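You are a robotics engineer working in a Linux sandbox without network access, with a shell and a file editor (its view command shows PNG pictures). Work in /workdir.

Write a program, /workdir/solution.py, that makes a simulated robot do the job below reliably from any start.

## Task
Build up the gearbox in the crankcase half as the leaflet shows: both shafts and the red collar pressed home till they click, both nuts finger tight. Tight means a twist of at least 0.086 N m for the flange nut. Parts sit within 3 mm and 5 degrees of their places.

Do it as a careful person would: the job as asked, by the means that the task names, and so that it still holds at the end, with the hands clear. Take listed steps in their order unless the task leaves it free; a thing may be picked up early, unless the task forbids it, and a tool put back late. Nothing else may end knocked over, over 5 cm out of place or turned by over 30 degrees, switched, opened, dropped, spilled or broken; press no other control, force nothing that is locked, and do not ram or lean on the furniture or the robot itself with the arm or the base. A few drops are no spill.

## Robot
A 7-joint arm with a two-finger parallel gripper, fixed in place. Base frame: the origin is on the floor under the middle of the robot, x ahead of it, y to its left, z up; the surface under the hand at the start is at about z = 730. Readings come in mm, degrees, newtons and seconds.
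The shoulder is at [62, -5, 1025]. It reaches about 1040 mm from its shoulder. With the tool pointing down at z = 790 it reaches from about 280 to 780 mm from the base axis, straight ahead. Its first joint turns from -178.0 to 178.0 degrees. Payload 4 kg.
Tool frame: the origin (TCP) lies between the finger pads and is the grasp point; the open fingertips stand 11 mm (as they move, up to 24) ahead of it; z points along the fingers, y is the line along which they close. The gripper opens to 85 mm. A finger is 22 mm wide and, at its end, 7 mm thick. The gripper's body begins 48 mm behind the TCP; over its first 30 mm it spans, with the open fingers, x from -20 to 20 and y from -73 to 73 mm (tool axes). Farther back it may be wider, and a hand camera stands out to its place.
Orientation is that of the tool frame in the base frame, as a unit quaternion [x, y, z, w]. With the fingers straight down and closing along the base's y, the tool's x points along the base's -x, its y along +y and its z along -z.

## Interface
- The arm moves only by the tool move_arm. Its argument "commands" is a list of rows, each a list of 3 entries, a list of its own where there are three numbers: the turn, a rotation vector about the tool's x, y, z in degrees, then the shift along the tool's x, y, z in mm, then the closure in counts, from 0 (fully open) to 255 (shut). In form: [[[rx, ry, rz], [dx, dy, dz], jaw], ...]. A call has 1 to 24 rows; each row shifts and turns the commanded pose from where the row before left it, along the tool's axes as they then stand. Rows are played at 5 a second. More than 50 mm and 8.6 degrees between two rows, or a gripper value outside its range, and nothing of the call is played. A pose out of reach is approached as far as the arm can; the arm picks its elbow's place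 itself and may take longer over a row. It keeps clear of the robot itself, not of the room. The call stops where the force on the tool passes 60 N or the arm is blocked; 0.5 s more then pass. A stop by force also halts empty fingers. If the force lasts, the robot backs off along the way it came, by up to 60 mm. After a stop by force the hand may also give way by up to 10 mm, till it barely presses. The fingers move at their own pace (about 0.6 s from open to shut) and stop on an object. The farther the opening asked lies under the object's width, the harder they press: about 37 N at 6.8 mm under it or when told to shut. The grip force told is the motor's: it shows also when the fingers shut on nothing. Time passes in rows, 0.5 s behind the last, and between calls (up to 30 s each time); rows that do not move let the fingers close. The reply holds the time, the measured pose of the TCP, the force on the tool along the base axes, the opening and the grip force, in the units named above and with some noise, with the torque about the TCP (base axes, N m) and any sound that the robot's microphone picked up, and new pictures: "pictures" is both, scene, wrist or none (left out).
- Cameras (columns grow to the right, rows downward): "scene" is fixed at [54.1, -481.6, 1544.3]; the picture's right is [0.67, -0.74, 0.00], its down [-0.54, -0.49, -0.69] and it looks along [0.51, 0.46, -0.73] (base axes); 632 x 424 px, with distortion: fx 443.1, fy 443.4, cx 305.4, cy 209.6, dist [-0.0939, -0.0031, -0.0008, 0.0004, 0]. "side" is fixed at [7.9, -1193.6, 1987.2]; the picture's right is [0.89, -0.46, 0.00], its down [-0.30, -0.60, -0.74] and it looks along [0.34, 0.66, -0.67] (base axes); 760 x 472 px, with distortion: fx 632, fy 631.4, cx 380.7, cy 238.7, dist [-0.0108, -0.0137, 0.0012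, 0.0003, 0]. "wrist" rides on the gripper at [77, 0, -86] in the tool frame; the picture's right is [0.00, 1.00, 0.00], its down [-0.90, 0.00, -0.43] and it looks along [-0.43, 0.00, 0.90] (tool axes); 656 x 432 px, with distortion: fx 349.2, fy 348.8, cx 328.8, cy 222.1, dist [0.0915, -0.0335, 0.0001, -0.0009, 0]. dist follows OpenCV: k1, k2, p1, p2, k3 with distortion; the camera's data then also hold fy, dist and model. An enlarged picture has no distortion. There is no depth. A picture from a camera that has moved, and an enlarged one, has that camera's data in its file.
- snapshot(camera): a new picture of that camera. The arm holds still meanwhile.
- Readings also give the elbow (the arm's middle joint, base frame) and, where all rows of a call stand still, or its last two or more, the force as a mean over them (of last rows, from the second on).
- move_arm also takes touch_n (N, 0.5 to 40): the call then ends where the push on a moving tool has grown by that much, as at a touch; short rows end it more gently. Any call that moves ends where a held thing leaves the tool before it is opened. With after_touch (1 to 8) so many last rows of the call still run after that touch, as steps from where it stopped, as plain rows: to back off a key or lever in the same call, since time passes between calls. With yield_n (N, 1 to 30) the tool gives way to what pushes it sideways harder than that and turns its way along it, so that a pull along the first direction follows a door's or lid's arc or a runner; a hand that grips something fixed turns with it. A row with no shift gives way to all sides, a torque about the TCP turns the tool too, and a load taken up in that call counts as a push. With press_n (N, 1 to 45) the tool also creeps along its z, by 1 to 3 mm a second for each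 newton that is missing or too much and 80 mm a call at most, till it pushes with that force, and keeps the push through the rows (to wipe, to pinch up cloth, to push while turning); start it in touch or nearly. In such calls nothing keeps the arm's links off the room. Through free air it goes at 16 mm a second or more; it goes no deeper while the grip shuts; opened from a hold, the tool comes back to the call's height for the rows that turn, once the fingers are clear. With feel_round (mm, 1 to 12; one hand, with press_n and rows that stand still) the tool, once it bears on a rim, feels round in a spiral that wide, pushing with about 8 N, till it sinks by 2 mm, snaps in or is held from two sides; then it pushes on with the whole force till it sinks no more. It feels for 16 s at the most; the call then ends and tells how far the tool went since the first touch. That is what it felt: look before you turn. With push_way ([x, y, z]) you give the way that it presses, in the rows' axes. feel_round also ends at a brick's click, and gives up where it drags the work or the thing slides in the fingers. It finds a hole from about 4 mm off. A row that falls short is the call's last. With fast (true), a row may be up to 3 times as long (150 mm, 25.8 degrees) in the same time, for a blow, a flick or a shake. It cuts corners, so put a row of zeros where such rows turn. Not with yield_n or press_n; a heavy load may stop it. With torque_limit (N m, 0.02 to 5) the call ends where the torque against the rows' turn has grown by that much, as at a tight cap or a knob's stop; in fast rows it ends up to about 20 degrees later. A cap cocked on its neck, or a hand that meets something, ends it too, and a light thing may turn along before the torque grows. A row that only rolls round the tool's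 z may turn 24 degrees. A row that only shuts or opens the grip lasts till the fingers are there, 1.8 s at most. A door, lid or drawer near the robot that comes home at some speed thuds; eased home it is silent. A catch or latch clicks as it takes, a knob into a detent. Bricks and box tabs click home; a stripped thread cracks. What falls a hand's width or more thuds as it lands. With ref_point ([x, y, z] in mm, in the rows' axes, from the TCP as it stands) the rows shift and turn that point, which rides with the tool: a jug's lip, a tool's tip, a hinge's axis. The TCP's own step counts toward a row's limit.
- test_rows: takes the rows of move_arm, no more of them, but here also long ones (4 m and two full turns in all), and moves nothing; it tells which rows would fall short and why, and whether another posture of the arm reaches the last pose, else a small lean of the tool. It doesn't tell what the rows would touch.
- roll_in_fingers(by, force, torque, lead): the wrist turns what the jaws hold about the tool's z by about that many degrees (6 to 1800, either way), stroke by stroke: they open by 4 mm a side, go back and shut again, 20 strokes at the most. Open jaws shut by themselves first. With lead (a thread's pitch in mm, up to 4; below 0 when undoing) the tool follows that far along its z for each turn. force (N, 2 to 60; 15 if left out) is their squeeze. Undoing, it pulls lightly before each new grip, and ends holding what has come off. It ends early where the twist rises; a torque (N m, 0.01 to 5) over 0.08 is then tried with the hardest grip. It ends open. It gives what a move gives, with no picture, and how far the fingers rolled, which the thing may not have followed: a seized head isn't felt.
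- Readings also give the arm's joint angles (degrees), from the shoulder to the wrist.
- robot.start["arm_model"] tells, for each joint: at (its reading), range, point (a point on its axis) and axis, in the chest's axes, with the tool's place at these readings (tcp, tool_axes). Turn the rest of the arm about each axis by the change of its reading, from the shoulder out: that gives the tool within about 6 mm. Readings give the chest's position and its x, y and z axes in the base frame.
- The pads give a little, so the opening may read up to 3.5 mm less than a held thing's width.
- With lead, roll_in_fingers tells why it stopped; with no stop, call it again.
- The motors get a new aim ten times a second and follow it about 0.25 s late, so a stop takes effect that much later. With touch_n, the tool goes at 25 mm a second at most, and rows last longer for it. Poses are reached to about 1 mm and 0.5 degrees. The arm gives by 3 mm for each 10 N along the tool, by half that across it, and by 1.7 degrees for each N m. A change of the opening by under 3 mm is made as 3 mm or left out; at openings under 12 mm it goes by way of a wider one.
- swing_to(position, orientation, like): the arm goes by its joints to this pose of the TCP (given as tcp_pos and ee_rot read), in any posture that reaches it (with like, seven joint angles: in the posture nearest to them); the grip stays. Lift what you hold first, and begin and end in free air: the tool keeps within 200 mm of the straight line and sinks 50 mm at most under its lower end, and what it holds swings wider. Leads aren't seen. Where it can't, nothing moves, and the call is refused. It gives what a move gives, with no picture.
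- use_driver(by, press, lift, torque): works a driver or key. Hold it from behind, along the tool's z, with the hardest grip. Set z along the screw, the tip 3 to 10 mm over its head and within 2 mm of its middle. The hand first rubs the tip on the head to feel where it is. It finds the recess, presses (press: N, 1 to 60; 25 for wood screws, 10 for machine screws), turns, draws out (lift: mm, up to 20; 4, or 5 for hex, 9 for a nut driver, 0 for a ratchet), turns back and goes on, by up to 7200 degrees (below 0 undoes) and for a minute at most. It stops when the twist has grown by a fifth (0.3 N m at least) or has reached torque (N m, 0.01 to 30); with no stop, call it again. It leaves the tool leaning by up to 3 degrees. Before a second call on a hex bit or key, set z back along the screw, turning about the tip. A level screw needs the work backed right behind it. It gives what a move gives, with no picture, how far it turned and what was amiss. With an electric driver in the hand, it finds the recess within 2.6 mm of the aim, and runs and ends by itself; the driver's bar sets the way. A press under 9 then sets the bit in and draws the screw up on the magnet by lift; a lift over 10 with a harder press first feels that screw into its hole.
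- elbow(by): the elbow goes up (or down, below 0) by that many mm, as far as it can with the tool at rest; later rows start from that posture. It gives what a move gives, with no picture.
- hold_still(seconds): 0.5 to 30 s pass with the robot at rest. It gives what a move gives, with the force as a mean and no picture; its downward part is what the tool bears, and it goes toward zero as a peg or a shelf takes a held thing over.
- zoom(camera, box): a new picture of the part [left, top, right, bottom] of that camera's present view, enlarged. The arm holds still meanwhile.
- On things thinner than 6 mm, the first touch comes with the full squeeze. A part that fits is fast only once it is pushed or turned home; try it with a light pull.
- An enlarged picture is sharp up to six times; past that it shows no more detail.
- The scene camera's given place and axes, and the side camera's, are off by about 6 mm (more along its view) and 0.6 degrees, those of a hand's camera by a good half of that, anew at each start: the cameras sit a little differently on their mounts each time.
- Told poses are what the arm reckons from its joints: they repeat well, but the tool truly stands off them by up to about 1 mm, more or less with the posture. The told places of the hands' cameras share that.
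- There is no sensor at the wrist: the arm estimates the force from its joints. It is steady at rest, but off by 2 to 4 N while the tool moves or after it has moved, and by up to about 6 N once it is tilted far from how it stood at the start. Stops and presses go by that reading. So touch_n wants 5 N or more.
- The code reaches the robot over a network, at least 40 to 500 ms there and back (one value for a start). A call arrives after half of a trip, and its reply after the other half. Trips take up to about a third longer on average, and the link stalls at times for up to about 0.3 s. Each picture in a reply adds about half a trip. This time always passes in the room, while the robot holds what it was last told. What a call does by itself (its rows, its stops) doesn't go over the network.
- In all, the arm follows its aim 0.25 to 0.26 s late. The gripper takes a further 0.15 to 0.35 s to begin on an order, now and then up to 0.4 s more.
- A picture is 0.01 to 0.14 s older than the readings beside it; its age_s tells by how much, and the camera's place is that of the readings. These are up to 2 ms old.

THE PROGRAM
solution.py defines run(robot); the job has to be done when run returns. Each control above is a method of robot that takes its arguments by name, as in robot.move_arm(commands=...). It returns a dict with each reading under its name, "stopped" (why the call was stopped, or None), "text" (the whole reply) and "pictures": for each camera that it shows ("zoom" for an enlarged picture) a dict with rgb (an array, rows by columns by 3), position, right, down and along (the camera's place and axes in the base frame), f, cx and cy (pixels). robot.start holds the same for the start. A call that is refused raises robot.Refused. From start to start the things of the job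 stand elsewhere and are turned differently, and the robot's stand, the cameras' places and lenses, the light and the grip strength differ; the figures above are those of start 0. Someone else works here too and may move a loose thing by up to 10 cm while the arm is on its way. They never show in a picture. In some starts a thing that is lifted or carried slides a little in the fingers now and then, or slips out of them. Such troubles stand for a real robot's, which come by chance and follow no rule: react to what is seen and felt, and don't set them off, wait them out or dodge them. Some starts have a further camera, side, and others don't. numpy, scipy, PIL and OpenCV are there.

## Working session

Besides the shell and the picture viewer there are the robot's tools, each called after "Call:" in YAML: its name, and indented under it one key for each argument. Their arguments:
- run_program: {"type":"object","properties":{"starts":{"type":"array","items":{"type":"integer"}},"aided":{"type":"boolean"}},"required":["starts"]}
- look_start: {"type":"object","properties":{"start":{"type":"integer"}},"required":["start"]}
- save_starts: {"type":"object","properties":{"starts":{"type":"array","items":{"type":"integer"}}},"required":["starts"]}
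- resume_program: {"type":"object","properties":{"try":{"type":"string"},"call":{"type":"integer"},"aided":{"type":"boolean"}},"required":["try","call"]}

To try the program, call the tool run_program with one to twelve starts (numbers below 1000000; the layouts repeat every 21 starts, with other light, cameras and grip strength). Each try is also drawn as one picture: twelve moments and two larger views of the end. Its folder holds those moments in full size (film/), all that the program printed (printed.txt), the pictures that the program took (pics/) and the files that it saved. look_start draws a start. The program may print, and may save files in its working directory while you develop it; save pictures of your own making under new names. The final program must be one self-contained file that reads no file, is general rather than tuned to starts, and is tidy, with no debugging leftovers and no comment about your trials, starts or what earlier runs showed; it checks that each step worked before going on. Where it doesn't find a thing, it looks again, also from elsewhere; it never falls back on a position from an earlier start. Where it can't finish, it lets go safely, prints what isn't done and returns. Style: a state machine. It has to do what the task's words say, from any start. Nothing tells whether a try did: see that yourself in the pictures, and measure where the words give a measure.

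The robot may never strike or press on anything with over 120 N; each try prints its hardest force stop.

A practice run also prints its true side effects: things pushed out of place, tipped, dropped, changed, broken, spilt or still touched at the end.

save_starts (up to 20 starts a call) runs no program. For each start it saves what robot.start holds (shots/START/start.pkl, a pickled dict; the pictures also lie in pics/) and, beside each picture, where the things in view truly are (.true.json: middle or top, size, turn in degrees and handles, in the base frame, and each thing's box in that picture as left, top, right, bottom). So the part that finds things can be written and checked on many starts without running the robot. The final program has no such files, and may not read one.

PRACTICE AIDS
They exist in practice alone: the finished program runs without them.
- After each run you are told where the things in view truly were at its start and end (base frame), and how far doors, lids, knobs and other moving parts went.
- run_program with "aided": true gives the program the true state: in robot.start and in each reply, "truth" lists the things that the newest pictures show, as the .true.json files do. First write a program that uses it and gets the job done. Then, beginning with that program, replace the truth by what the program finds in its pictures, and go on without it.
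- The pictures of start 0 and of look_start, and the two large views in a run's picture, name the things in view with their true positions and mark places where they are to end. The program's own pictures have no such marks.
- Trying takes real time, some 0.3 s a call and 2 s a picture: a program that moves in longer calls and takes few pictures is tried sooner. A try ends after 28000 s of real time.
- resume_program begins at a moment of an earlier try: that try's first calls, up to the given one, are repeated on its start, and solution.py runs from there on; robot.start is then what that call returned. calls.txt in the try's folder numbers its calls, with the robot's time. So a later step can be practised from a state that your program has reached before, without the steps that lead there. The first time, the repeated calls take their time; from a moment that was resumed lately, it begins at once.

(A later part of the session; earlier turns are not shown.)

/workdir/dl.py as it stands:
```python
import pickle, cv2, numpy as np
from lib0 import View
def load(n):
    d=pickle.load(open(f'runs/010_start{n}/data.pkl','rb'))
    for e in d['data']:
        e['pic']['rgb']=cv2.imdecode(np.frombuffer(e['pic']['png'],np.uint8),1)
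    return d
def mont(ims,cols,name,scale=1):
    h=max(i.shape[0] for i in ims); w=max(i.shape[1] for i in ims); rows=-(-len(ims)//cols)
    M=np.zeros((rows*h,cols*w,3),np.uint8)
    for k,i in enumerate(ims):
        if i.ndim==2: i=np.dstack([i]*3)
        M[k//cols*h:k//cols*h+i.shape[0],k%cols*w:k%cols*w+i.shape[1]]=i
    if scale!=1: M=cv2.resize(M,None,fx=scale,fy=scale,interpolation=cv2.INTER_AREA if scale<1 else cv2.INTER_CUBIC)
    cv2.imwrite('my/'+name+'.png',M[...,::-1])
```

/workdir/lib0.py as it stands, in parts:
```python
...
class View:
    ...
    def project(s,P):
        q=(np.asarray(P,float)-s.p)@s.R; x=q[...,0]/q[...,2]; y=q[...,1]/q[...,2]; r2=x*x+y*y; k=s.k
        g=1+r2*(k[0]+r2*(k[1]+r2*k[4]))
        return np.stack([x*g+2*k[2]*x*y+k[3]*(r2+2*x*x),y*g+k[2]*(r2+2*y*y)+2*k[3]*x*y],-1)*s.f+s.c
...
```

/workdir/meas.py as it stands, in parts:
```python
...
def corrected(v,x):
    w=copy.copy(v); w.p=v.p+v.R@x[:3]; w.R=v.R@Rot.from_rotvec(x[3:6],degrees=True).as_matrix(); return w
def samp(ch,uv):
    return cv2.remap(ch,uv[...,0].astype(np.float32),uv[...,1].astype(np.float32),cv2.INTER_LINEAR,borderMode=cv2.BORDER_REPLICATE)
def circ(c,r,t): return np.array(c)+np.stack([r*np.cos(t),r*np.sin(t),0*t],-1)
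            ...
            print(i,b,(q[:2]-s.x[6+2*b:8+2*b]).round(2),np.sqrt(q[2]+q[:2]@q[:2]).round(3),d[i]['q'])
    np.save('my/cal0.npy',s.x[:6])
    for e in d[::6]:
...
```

View /workdir/my/rectA.png

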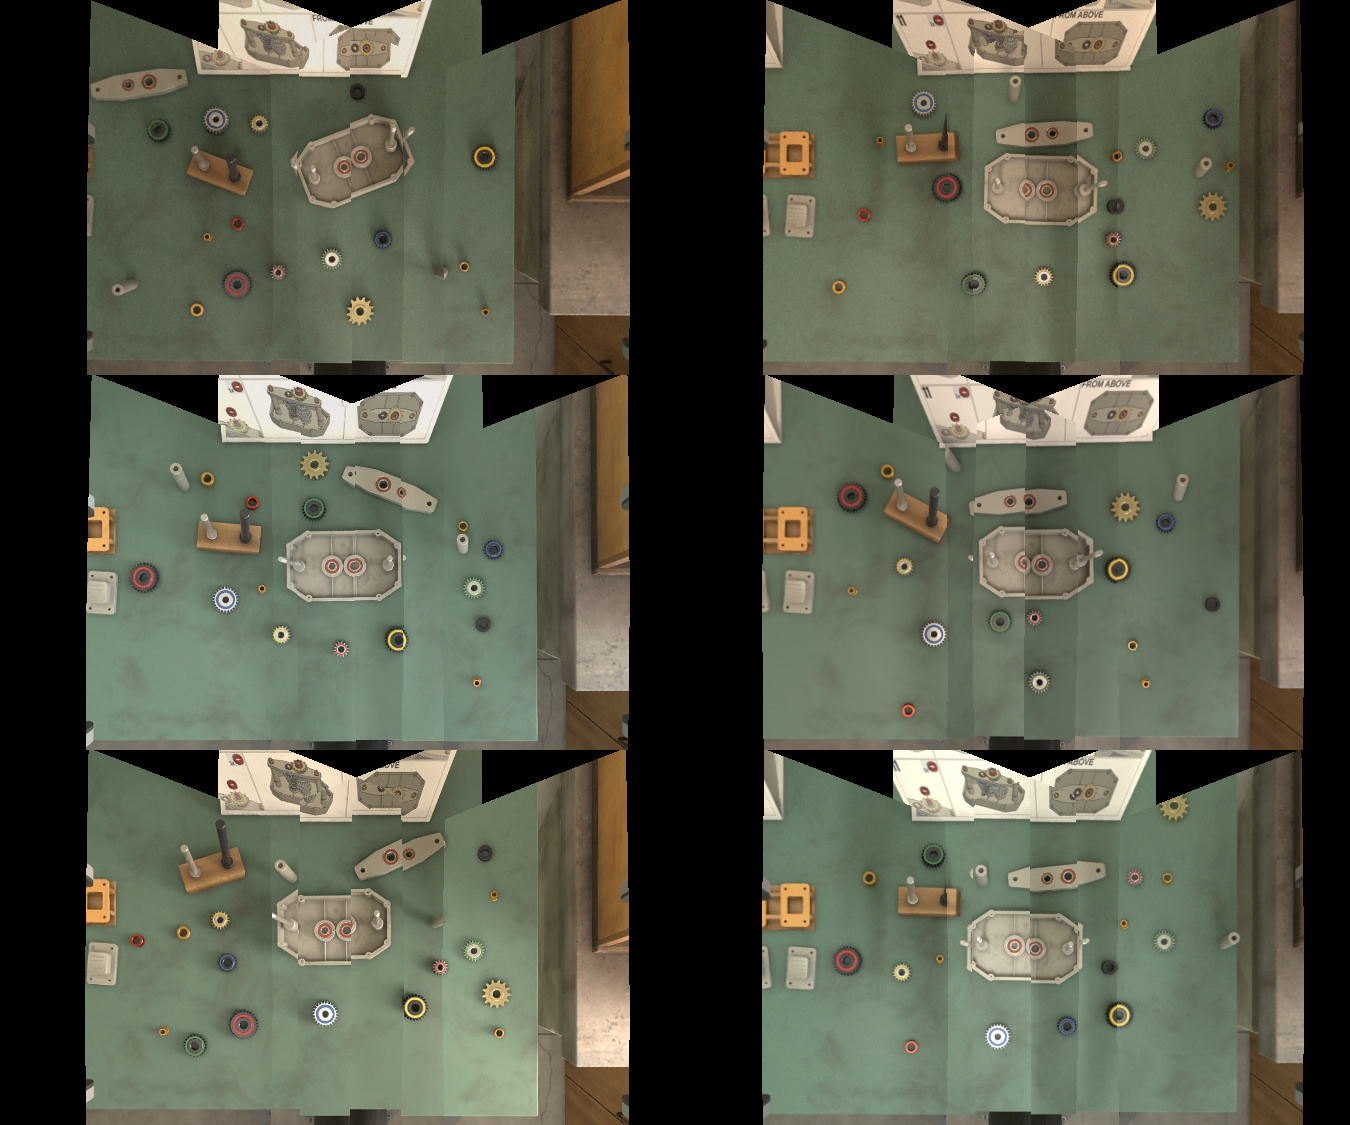

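View /workdir/my/rectB.png

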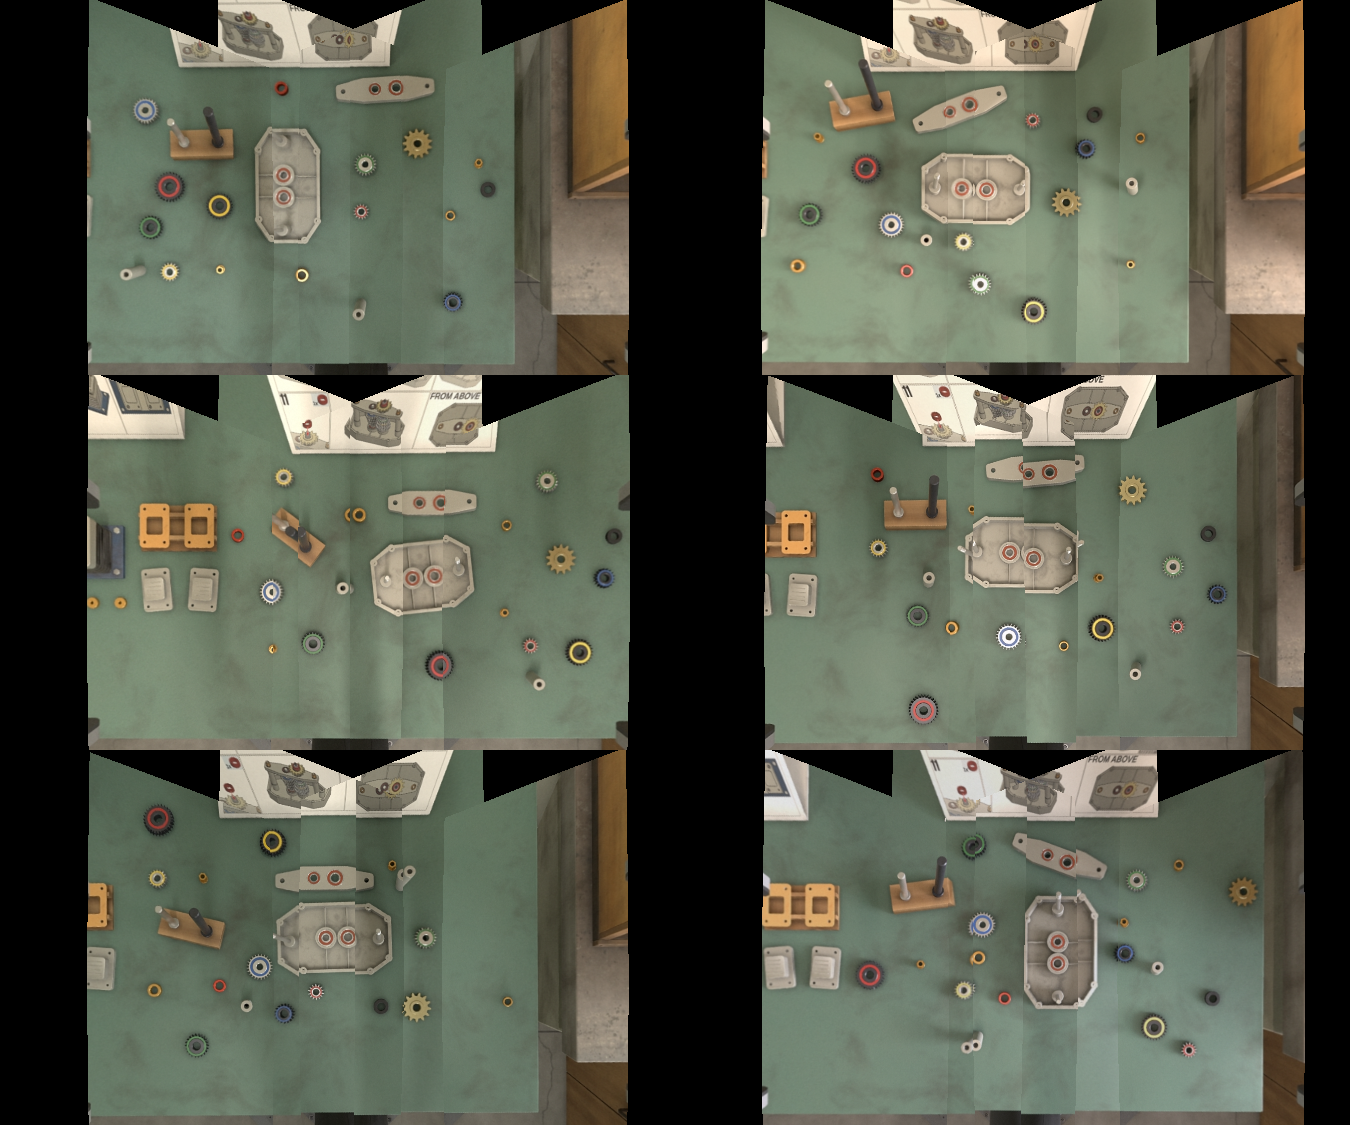

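```bash
cd /workdir; python3 -c "
from dl import *
L=[];H=[];C=[]
for n in range(1,13):
    d=load(n)
    L+=[e['pic']['rgb'] for e in d['data'] if e['tag']=='look']
    H+=[e['pic']['rgb'] for e in d['data'] if e['tag']=='hover']
    C+=[e['pic']['rgb'] for e in d['data'] if e['tag']=='calib'][0:7:2]
print(len(L),len(H))
mont([i[:,110:546] for i in L[:63]],9,'looks',.4); mont([i[:,70:586] for i in H[:56]],8,'hov',.4); mont(C,8,'cal',.3)
"
```

```text
58 55
```

View /workdir/my/looks.png

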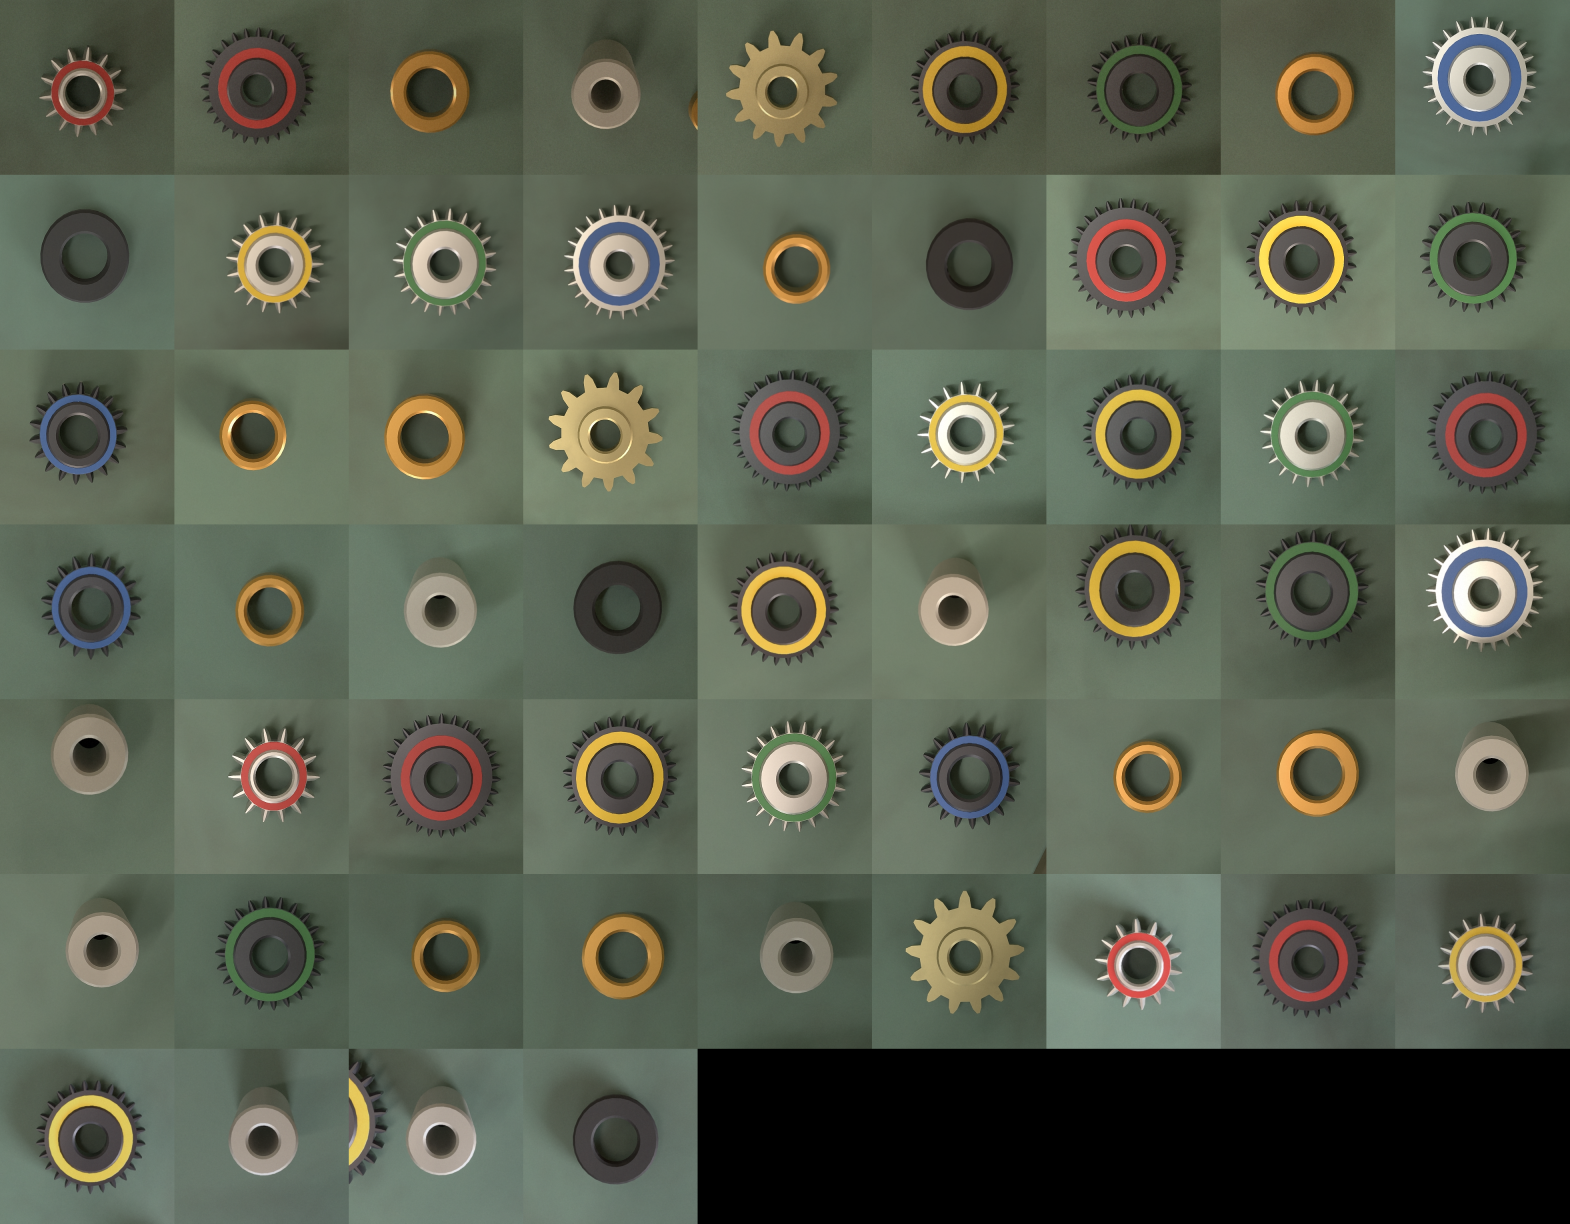

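View /workdir/my/hov.png

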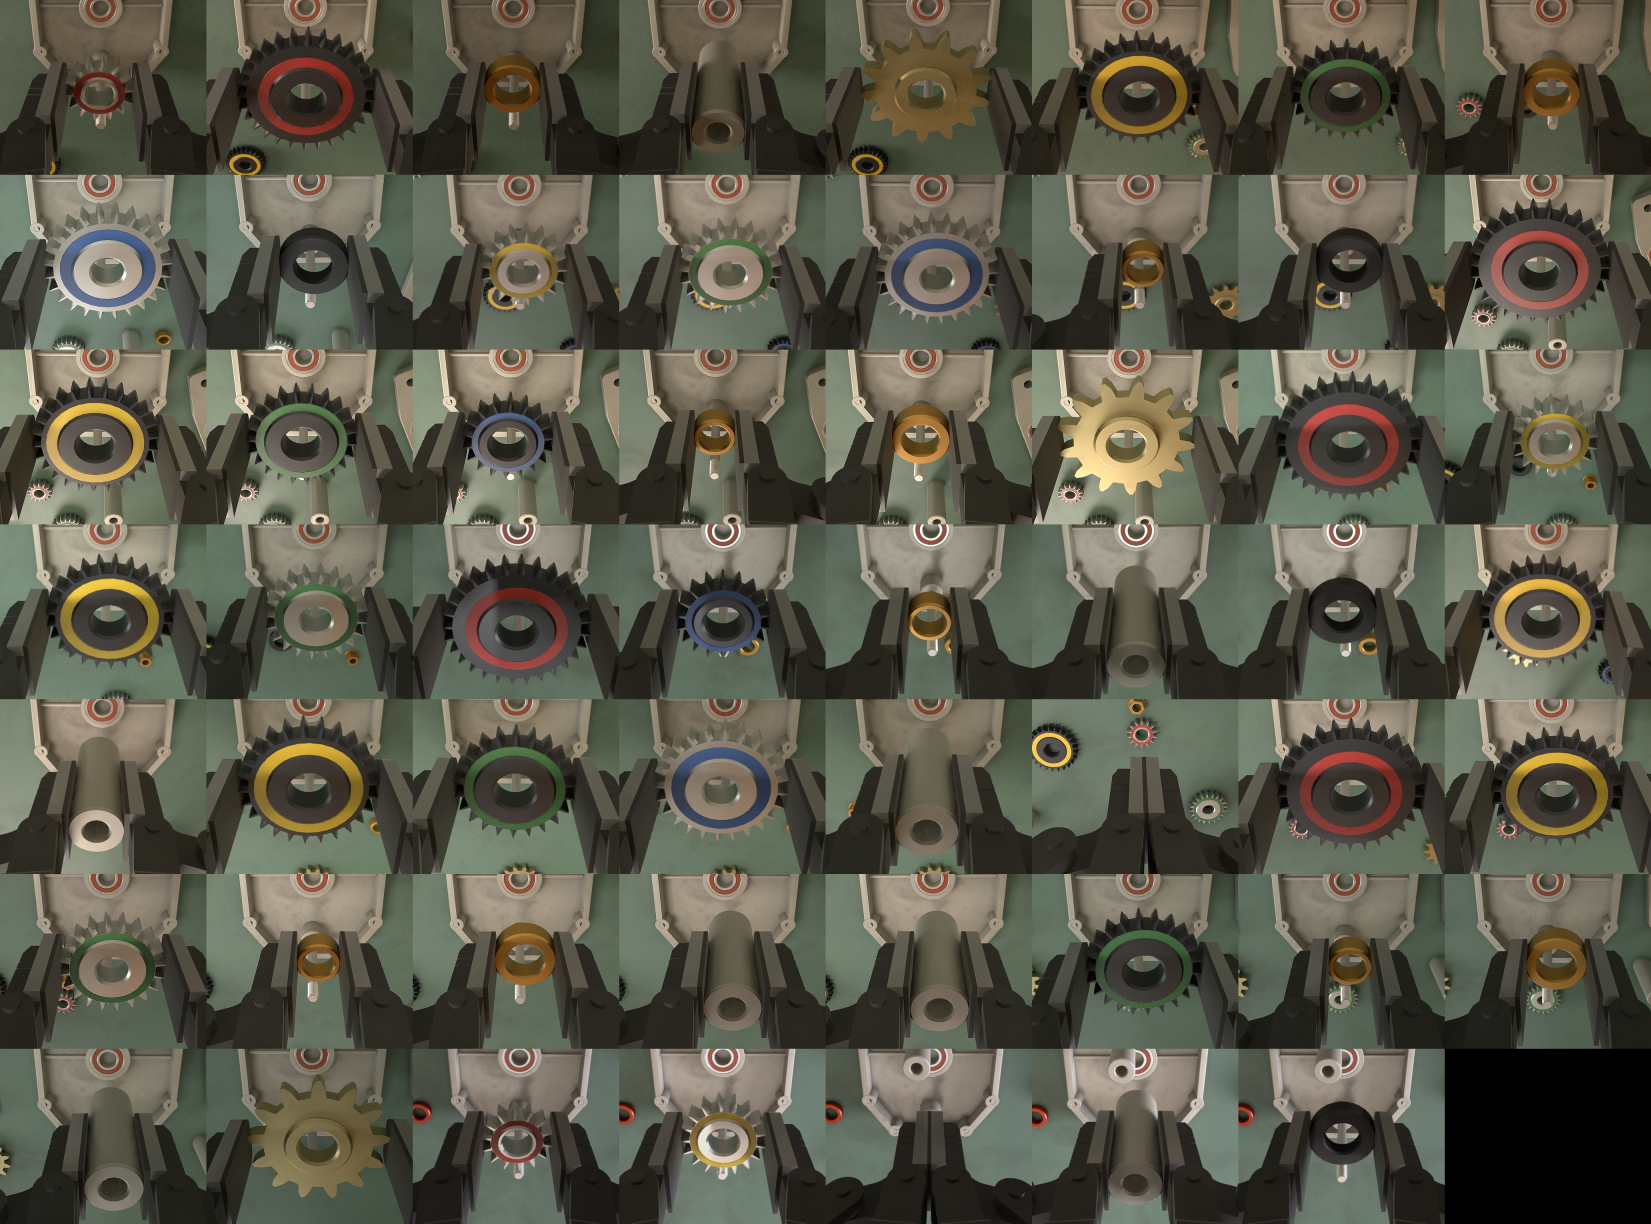

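```bash
cd /workdir; python3 -c "
from dl import *
d=pickle.load(open('runs/004_start0/geo.pkl','rb'))
print(len(d),d[0].keys())
for i,e in enumerate(d): print(i,e.get('name',e.get('tag')),np.round(e['tcp']),end='; ')
mont([e['zoom']['rgb'] for e in d[10:]],8,'geo',.33)
for n in range(20):
    import json,glob
    T={}
    for f in glob.glob(f'shots/{n}/pics/*.true.json'):
        j=json.load(open(f)); j=j if isinstance(j,list) else j.get('things',j)
        for t in j: T[t['name']]=t
    c=T.get('crankcase half'); b=T.get('bearing bridge')
    print(n,c['centre'][:2],c['yaw'],b and (b['centre'][:2],b['yaw'],round(np.hypot(b['centre'][0]-61,b['centre'][1])),round((b['yaw']-np.degrees(np.arctan2(b['centre'][1],b['centre'][0]-61)))%180)))
"
```

```text
60 dict_keys(['name', 'P', 'wide', 'zoom', 'tcp', 'R', 'q'])
0 bearings [620.   1. 885.]; 1 bearings [662. -42. 885.]; 2 bearings [620.   0. 886.]; 3 bearings [620. -60. 886.]; 4 bearings [620.   0. 886.]; 5 bearings [560.   0. 885.]; 6 bearings [620.   0. 885.]; 7 bearings [620.  60. 886.]; 8 bearings [619.   0. 981.]; 9 bearings [620.   0. 885.]; 10 stud [620.  85. 886.]; 11 stud [620.  85. 886.]; 12 stud [620. -84. 885.]; 13 stud [620.  85. 885.]; 14 stud [620.  85. 885.]; 15 stud [620. -85. 885.]; 16 darktop [721. 186. 921.]; 17 darkfoot [692. 191. 921.]; 18 brighttop [722. 252. 920.]; 19 brightfoot [694. 257. 920.]; 20 darktop [721. 186. 921.]; 21 darkfoot [735. 212. 920.]; 22 brighttop [721. 252. 920.]; 23 brightfoot [721. 252. 920.]; 24 nut [492. 318. 829.]; 25 nut [455. 332. 828.]; 26 large [609. 325. 830.]; 27 large [571. 338. 829.]; 28 yb [563. 236. 829.]; 29 yb [525. 250. 829.]; 30 tube [546. 179. 830.]; 31 tube [509. 193. 829.]; 32 rd [459.  38. 868.]; 33 rd [422.  52. 868.]; 34 gd [ 444. -104.  828.]; 35 gd [406.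 -91. 828.]; 36 seal [ 355. -132.  827.]; 37 seal [ 318. -118.  827.]; 38 small [ 329. -236.  827.]; 39 small [ 292. -222.  826.]; 40 bd [ 452. -394.  827.]; 41 bd [ 415. -381.  827.]; 42 yd [ 594. -295.  828.]; 43 yd [ 557. -283.  828.]; 44 rb [ 558. -174.  867.]; 45 rb [ 520. -161.  867.]; 46 gb [ 644. -195.  868.]; 47 gb [ 607. -181.  868.]; 48 sprocket [ 672. -286.  918.]; 49 sprocket [ 709. -300.  919.]; 50 nut2 [723. -61. 920.]; 51 nut2 [763. -63. 920.]; 52 bridge [717.  70. 920.]; 53 bridge [756.  75. 920.]; 54 bridge [717.  70. 920.]; 55 bridge [756.  76. 920.]; 56 bb [688. 191. 920.]; 57 bb [726. 204. 920.]; 58 collar [660. 262. 921.]; 59 collar [696. 279. 921.]; 0 [620.0, 0.0] -90.0 ([786.0, 103.0], -89.0, 732, 83)
1 [674.0, -3.0] -69.0 ([832.0, 426.0], -81.0, 881, 70)
2 [618.0, -23.0] -91.0 ([733.0, -34.0], 94.0, 673, 97)
3 [619.0, 13.0] -90.0 ([773.0, -82.0], 69.0, 717, 76)
4 [621.0, -15.0] -89.0 ([746.0, 13.0], -83.0, 685, 96)
5 [644.0, 31.0] -89.0 ([790.0, -98.0], 115.0, 736, 123)
6 [605.0, 1.0] -91.0 ([749.0, -63.0], -84.0, 691, 101)
7 [624.0, 128.0] -180.0 ([819.0, -67.0], -86.0, 761, 99)
8 [620.0, 100.0] -90.0 ([784.0, 133.0], -69.0, 735, 101)
9 [593.0, -144.0] -84.0 ([739.0, -163.0], -90.0, 697, 104)
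10 [638.0, 8.0] -91.0 ([810.0, -23.0], -85.0, 749, 97)
11 [620.0, 27.0] -88.0 ([740.0, 50.0], -90.0, 681, 86)
12 [597.0, -66.0] -180.0 ([788.0, -65.0], -110.0, 730, 75)
13 [623.0, -127.0] -97.0 ([765.0, -162.0], 95.0, 722, 108)
14 [617.0, 48.0] -92.0 ([756.0, 6.0], -95.0, 695, 85)
15 [601.0, 15.0] -85.0 ([740.0, 50.0], -90.0, 681, 86)
16 [587.0, -33.0] -88.0 ([766.0, -11.0], -94.0, 705, 87)
17 [648.0, -24.0] -86.0 ([797.0, -100.0], -75.0, 743, 113)
18 [608.0, -68.0] -94.0 ([743.0, -76.0], 86.0, 686, 92)
19 [572.0, 120.0] -176.0 ([773.0, 53.0], -67.0, 714, 109)
```

View /workdir/my/geo.png

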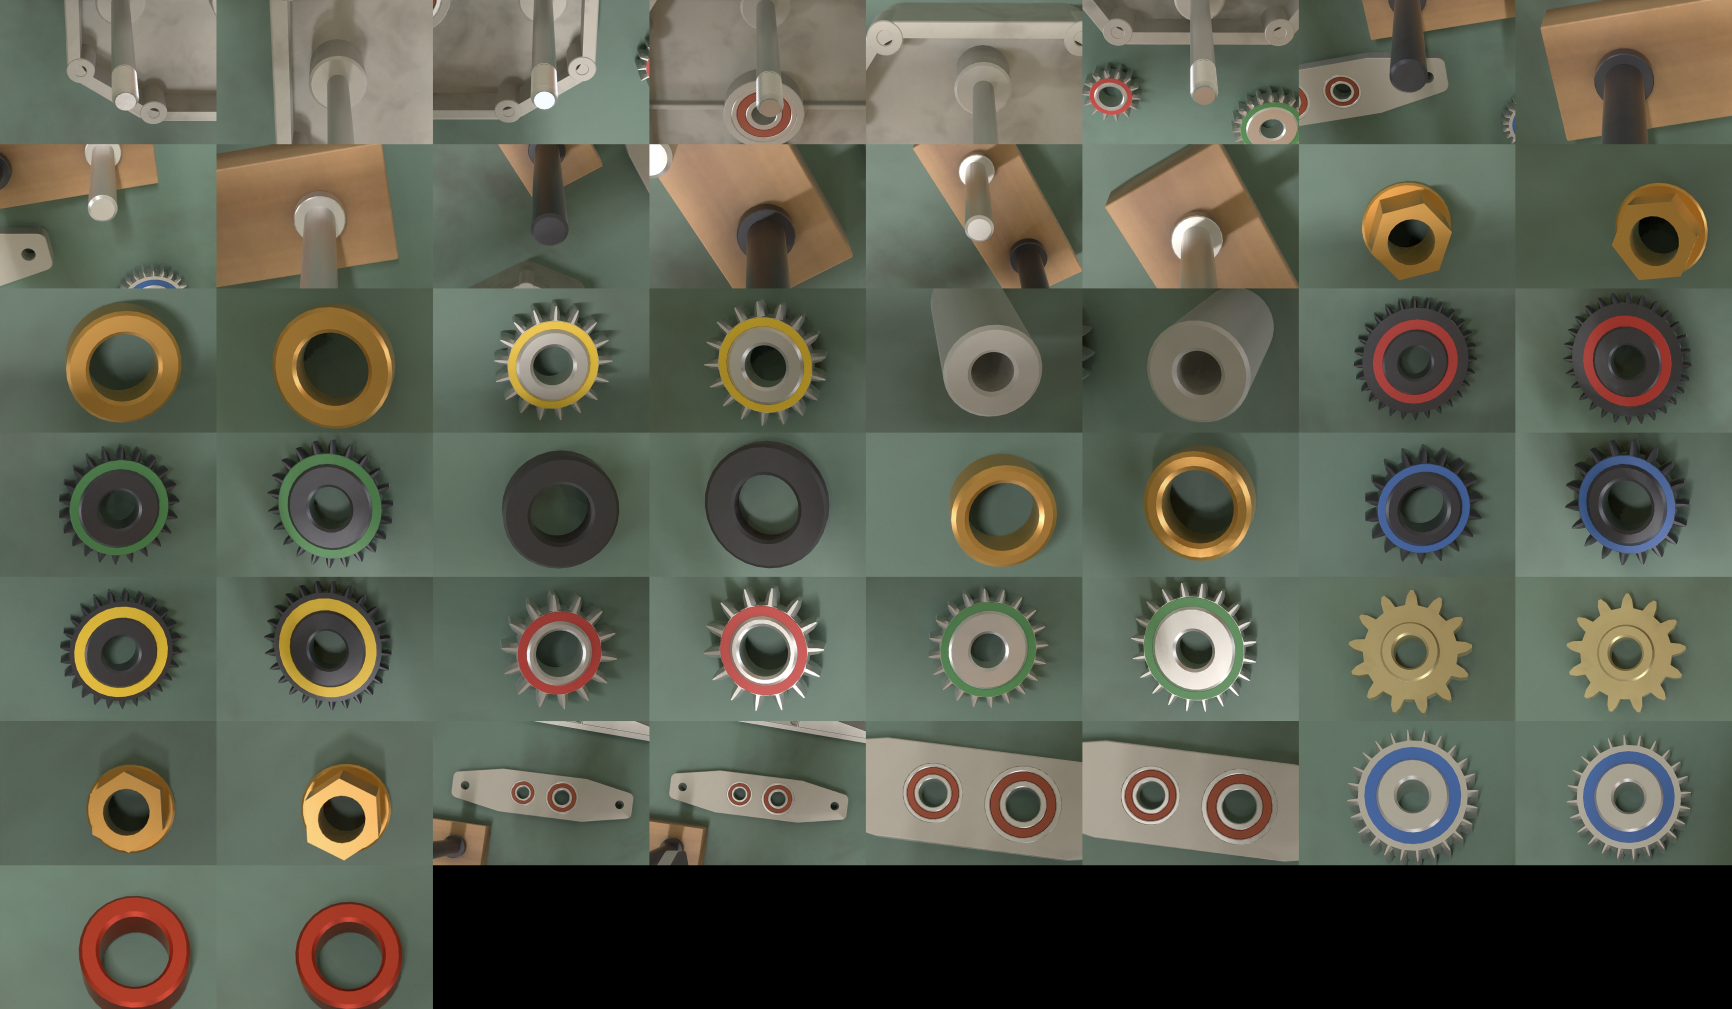

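```bash
cd /workdir; cat > tomo.py <<'E'
from dl import *
from meas import corrected,samp,circ
from scipy.optimize import minimize
from scipy.ndimage import maximum_filter
d=pickle.load(open('runs/004_start0/geo.pkl','rb')); cal=np.load('my/cal0.npy')
def tens(v,s=1.):
    f=cv2.GaussianBlur(v.rgb.astype('f4'),(0,0),s); gx=cv2.Sobel(f,-1,1,0)/8; gy=cv2.Sobel(f,-1,0,1)/8
    J=np.dstack([(gx*gx).sum(2),(gx*gy).sum(2),(gy*gy).sum(2)])
    return J/(cv2.GaussianBlur(J[...,0]+J[...,2],(0,0),8)+4)[...,None]
t=np.arange(120)*2*np.pi/120
def sc(v,J,c,r):
    a=v.project(circ(c,r,t)); b=v.project(circ(c,r,t+.01)); n=(b-a)[:,::-1]*[1,-1]; n/=np.linalg.norm(n,axis=1)[:,None]
    j=samp(J,a[None])[0]; return np.sqrt(np.maximum(0,j[:,0]*n[:,0]**2+2*j[:,1]*n[:,0]*n[:,1]+j[:,2]*n[:,1]**2)).mean()
seed=dict(large=(12.5,740),yb=(14.35,741.1),tube=(10,785),rd=(20.4,741.1),gd=(19.3,741.1),seal=(14.6,738),small=(9,740),bd=(15.3,741.1),yd=(20.35,741.1),rb=(11.3,741.1),gb=(17.25,741.1),sprocket=(8.8,740),bb=(18.85,741.1),collar=(12,740),nut=(4.3,742),nut2=(4.3,742))
out=[]
for name,(r0,z0) in seed.items():
    E=[e for e in d if e['name']==name]; M=0; 
    for e in E:
        v=corrected(View(e['zoom']),cal); J=tens(v); J2=tens(v,3); P=np.array(e['P'][:2],float)
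        G=[(sc(v,J2,[P[0]+a,P[1]+b,z0],r0),a,b) for a in np.arange(-6,6,.5) for b in np.arange(-6,6,.5)]; _,a,b=max(G)
        s=minimize(lambda x:-sc(v,J,[x[0],x[1],z0],r0),P+[a,b],method='Nelder-Mead',options=dict(initial_simplex=P+[a,b]+np.array([[0,0],[.3,0],[0,.3]])))
        rr=np.arange(3,27,.05); pr=np.array([sc(v,J,[*s.x,z0],r) for r in rr]); k=np.nonzero((pr==maximum_filter(pr,7))&(pr>.6))[0]
        c=np.r_[s.x,z0]; ang=np.degrees(np.arctan2(np.linalg.norm((v.p-c)[:2]),(v.p-c)[2]))
        print(name,s.x.round(2),round(ang),[(round(rr[i],2),round(pr[i],1)) for i in k])
        zz=np.arange(z0+2,z0-14,-.1); M=M+np.array([[sc(v,J,[*s.x,z],r) for r in np.arange(3,27,.1)] for z in zz])
    out.append(cv2.putText(np.clip(M*70,0,255).astype('u1'),name,(150,150),0,.5,255))
mont(out,4,'tomo',1.6)
E
python3 tomo.py 2>&1 | sed 's/np.float64//g; s/np.float32//g'
```

```text
large [625.67 350.49] 18 [((7.4), (0.9)), ((8.35), (0.9)), ((12.5), (1.4)), ((13.4), (0.7))]
large [625.37 350.74] 14 [((7.45), (0.9)), ((8.2), (0.8)), ((12.55), (1.2)), ((13.3), (0.8))]
yb [579.88 262.61] 18 [((3.05), (0.6)), ((6.35), (2.4)), ((7.15), (0.9)), ((10.55), (0.8)), ((11.05), (0.7)), ((11.8), (2.0)), ((14.4), (2.1))]
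yb [579.68 262.15] 14 [((3.75), (0.6)), ((6.35), (2.8)), ((10.9), (0.7)), ((11.85), (2.0)), ((14.35), (2.1))]
tube [563.05 205.38] 24 [((4.05), (0.8)), ((5.05), (1.1)), ((10.0), (1.3)), ((10.95), (0.7))]
tube [562.61 205.6 ] 19 [((4.05), (0.8)), ((5.1), (1.1)), ((10.0), (1.3)), ((10.95), (0.6))]
rd [476.14  64.67] 15 [((5.05), (0.7)), ((7.85), (1.5)), ((8.85), (1.3)), ((15.9), (2.6)), ((20.4), (2.6)), ((25.5), (1.4))]
rd [476.29  64.64] 11 [((7.85), (2.0)), ((8.85), (0.9)), ((14.9), (0.8)), ((15.9), (2.4)), ((20.4), (2.6)), ((25.5), (1.3))]
gd [461.4  -78.67] 18 [((4.35), (0.7)), ((7.85), (2.0)), ((8.8), (0.8)), ((15.95), (2.4)), ((19.35), (2.3))]
gd [460.85 -78.81] 14 [((7.85), (1.6)), ((8.85), (1.4)), ((14.95), (1.0)), ((15.95), (2.4)), ((19.35), (1.9))]
seal [ 373.49 -106.62] 18 [((7.5), (1.0)), ((8.3), (0.7)), ((9.0), (0.8)), ((14.6), (1.2))]
seal [ 372.87 -106.67] 14 [((7.45), (0.9)), ((8.25), (0.7)), ((8.9), (0.8)), ((14.55), (1.1))]
small [ 345.63 -207.9 ] 18 [((6.05), (1.0)), ((9.0), (1.3))]
small [ 346.38 -210.03] 14 [((5.85), (0.7)), ((6.9), (1.0)), ((7.5), (0.7)), ((8.45), (0.7)), ((9.0), (1.2)), ((10.0), (0.6))]
bd [ 470.74 -368.22] 18 [((4.4), (0.8)), ((7.85), (1.8)), ((8.75), (0.8)), ((12.8), (2.5)), ((15.3), (2.5))]
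bd [ 470.19 -368.21] 14 [((7.85), (1.6)), ((8.9), (1.2)), ((11.75), (0.6)), ((12.85), (2.5)), ((15.35), (2.1))]
yd [ 612.41 -269.7 ] 18 [((4.45), (0.9)), ((7.85), (1.6)), ((8.75), (1.0)), ((15.9), (2.8)), ((20.4), (2.8)), ((22.5), (0.7))]
yd [ 611.99 -269.65] 14 [((7.85), (1.7)), ((8.95), (1.5)), ((15.9), (2.8)), ((20.4), (2.7)), ((22.5), (1.3))]
rb [ 575.17 -147.38] 15 [((6.35), (2.6)), ((8.85), (2.3)), ((11.3), (2.1))]
rb [ 574.85 -147.3 ] 12 [((6.35), (1.8)), ((7.05), (1.2)), ((8.15), (1.2)), ((8.85), (1.5)), ((11.3), (1.9))]
gb [ 662.08 -167.92] 15 [((6.35), (2.6)), ((7.3), (0.8)), ((13.5), (0.9)), ((14.3), (2.4)), ((17.25), (1.8))]
gb [ 662.06 -167.84] 12 [((6.35), (1.9)), ((7.35), (1.5)), ((13.45), (1.6)), ((14.3), (1.6)), ((17.25), (1.7)), ((17.5), (1.8))]
sprocket [ 796.79 -301.08] 18 [((7.65), (1.3)), ((8.85), (1.9)), ((12.95), (2.0)), ((13.85), (1.2))]
sprocket [ 796.55 -301.4 ] 11 [((7.8), (1.8)), ((8.85), (1.9)), ((12.95), (2.1)), ((13.9), (1.7)), ((22.2), (0.7))]
bb [835.23 262.41] 24 [((6.3), (2.1)), ((7.05), (1.0)), ((13.65), (1.1)), ((14.3), (1.8)), ((18.85), (2.7)), ((21.4), (2.0))]
bb [835.35 262.27] 17 [((6.3), (2.3)), ((7.2), (1.1)), ((13.55), (1.4)), ((14.3), (1.8)), ((18.85), (2.8)), ((21.4), (2.1))]
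collar [803.44 346.02] 24 [((7.45), (0.8)), ((8.25), (1.2)), ((12.0), (1.3)), ((12.75), (0.7))]
collar [804.09 345.18] 18 [((7.4), (0.9)), ((8.2), (1.1)), ((12.0), (1.2)), ((12.75), (0.8))]
nut [506.54 342.09] 18 [((4.3), (2.7)), ((6.55), (1.1))]
nut [506.35 341.43] 14 [((4.3), (2.6)), ((6.6), (0.8))]
nut2 [743.09 -35.95] 6 [((4.3), (2.7)), ((6.55), (0.6)), ((6.95), (0.7)), ((7.35), (0.6))]
nut2 [743.08 -36.28] 12 [((4.3), (2.7)), ((6.6), (1.0))]
```

View /workdir/my/tomo.png

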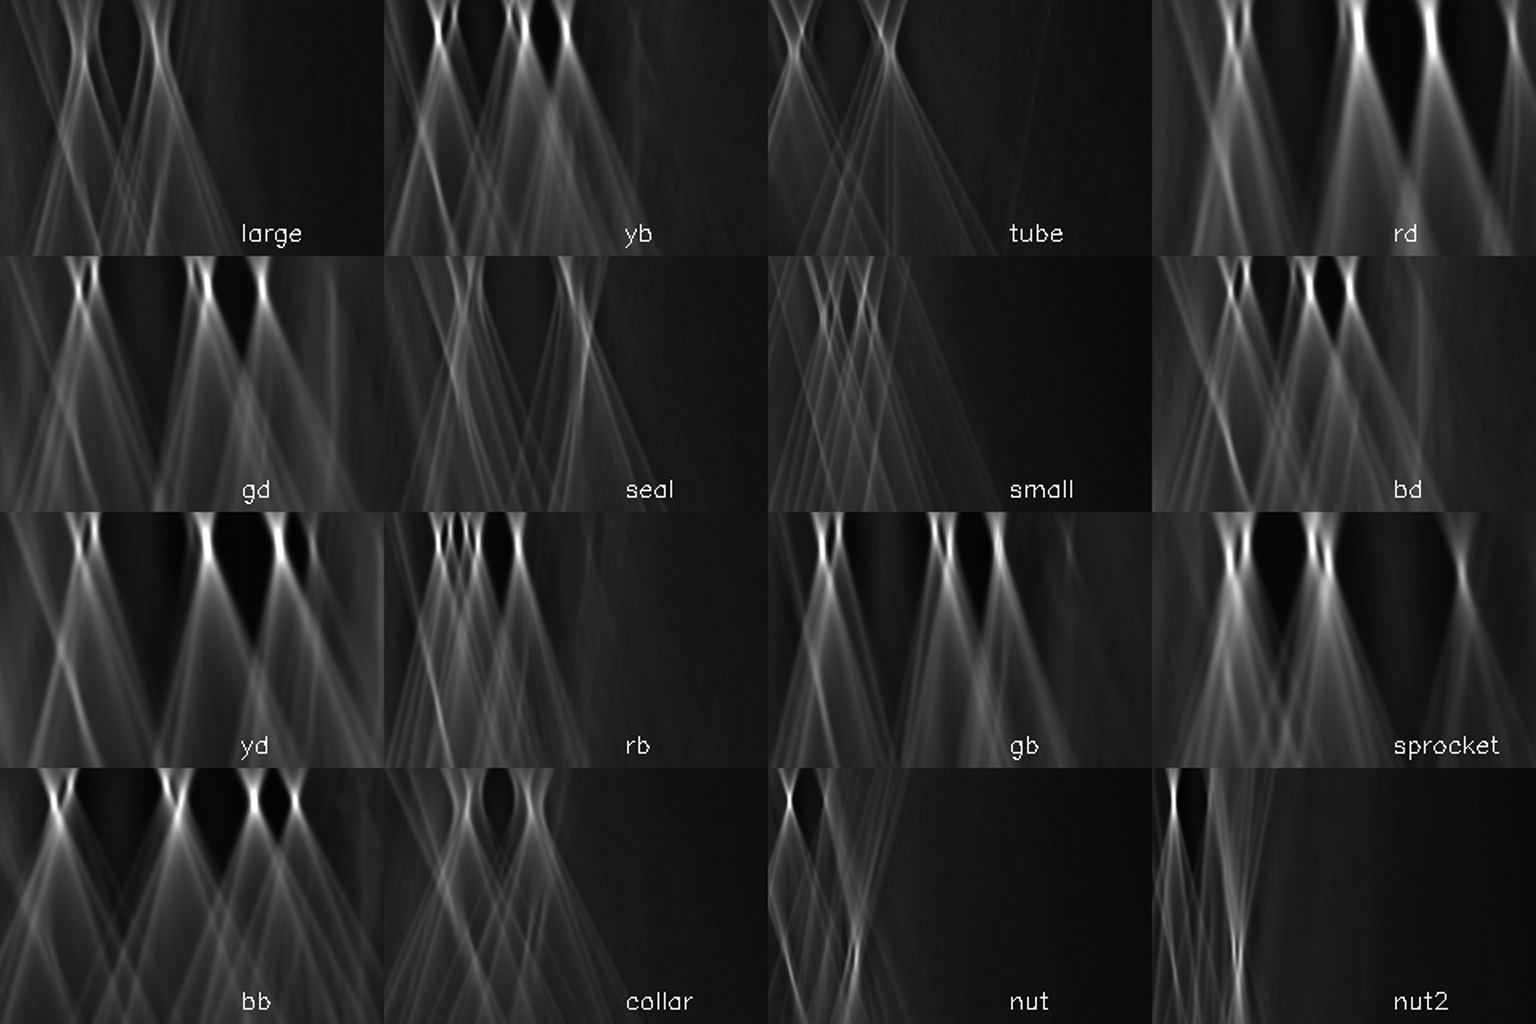

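```bash
cd /workdir; python3 -c "
from dl import *
from meas import corrected
import json
d=pickle.load(open('runs/004_start0/geo.pkl','rb')); cal=np.load('my/cal0.npy')
def rect(v,c,z,half,res):
    X,Y=np.meshgrid(np.arange(half[0],-half[0],-res),np.arange(half[1],-half[1],-res),indexing='ij')
    uv=v.project(np.stack([X+c[0],Y+c[1],0*X+z],-1)); return cv2.remap(v.rgb,uv[...,0].astype('f4'),uv[...,1].astype('f4'),cv2.INTER_CUBIC)
a=rect(corrected(View(d[8]['wide']),cal),(620,0),760,(80,120),.25)
b=rect(corrected(View(d[0]['wide']),cal),(620,0),760,(80,120),.25)
c=rect(corrected(View(d[23]['wide']),cal),(722,219),755,(80,120),.25)
e=rect(corrected(View(d[53]['zoom']),cal),(786,103),740,(80,120),.25)
mont([a,b,c,e],2,'caser',.9)
print(d[0]['zoom'].keys(),d[0]['wide'].keys()); print({k:v for k,v in d[0]['zoom'].items() if k!='rgb'})
D=load(3)
for e in D['data'][:12]:
    v=View(e['pic']); print((e['R'].T@(v.p-e['p'])).round(2),Rot.from_matrix(e['R'].T@v.R).as_rotvec(degrees=True).round(2))
"
```

```text
dict_keys(['position', 'right', 'down', 'along', 'f', 'cx', 'cy', 'age_s', 'rgb']) dict_keys(['position', 'right', 'down', 'along', 'f', 'cx', 'cy', 'fy', 'dist', 'model', 'age_s', 'rgb'])
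{'position': array([565.9,  54.4, 971.3]), 'right': array([ 0.7086,  0.7056, -0.004 ]), 'down': array([ 0.6377, -0.6378,  0.4318]), 'along': array([ 0.3021, -0.3084, -0.902 ]), 'f': 1387.6, 'cx': 323.0, 'cy': 372.8, 'age_s': 0.029}Traceback (most recent call last):
  File "<string>", line 17, in <module>
    v=View(e['pic']); print((e['R'].T@(v.p-e['p'])).round(2),Rot.from_matrix(e['R'].T@v.R).as_rotvec(degrees=True).round(2))
                                                             ^^^
NameError: name 'Rot' is not defined
```

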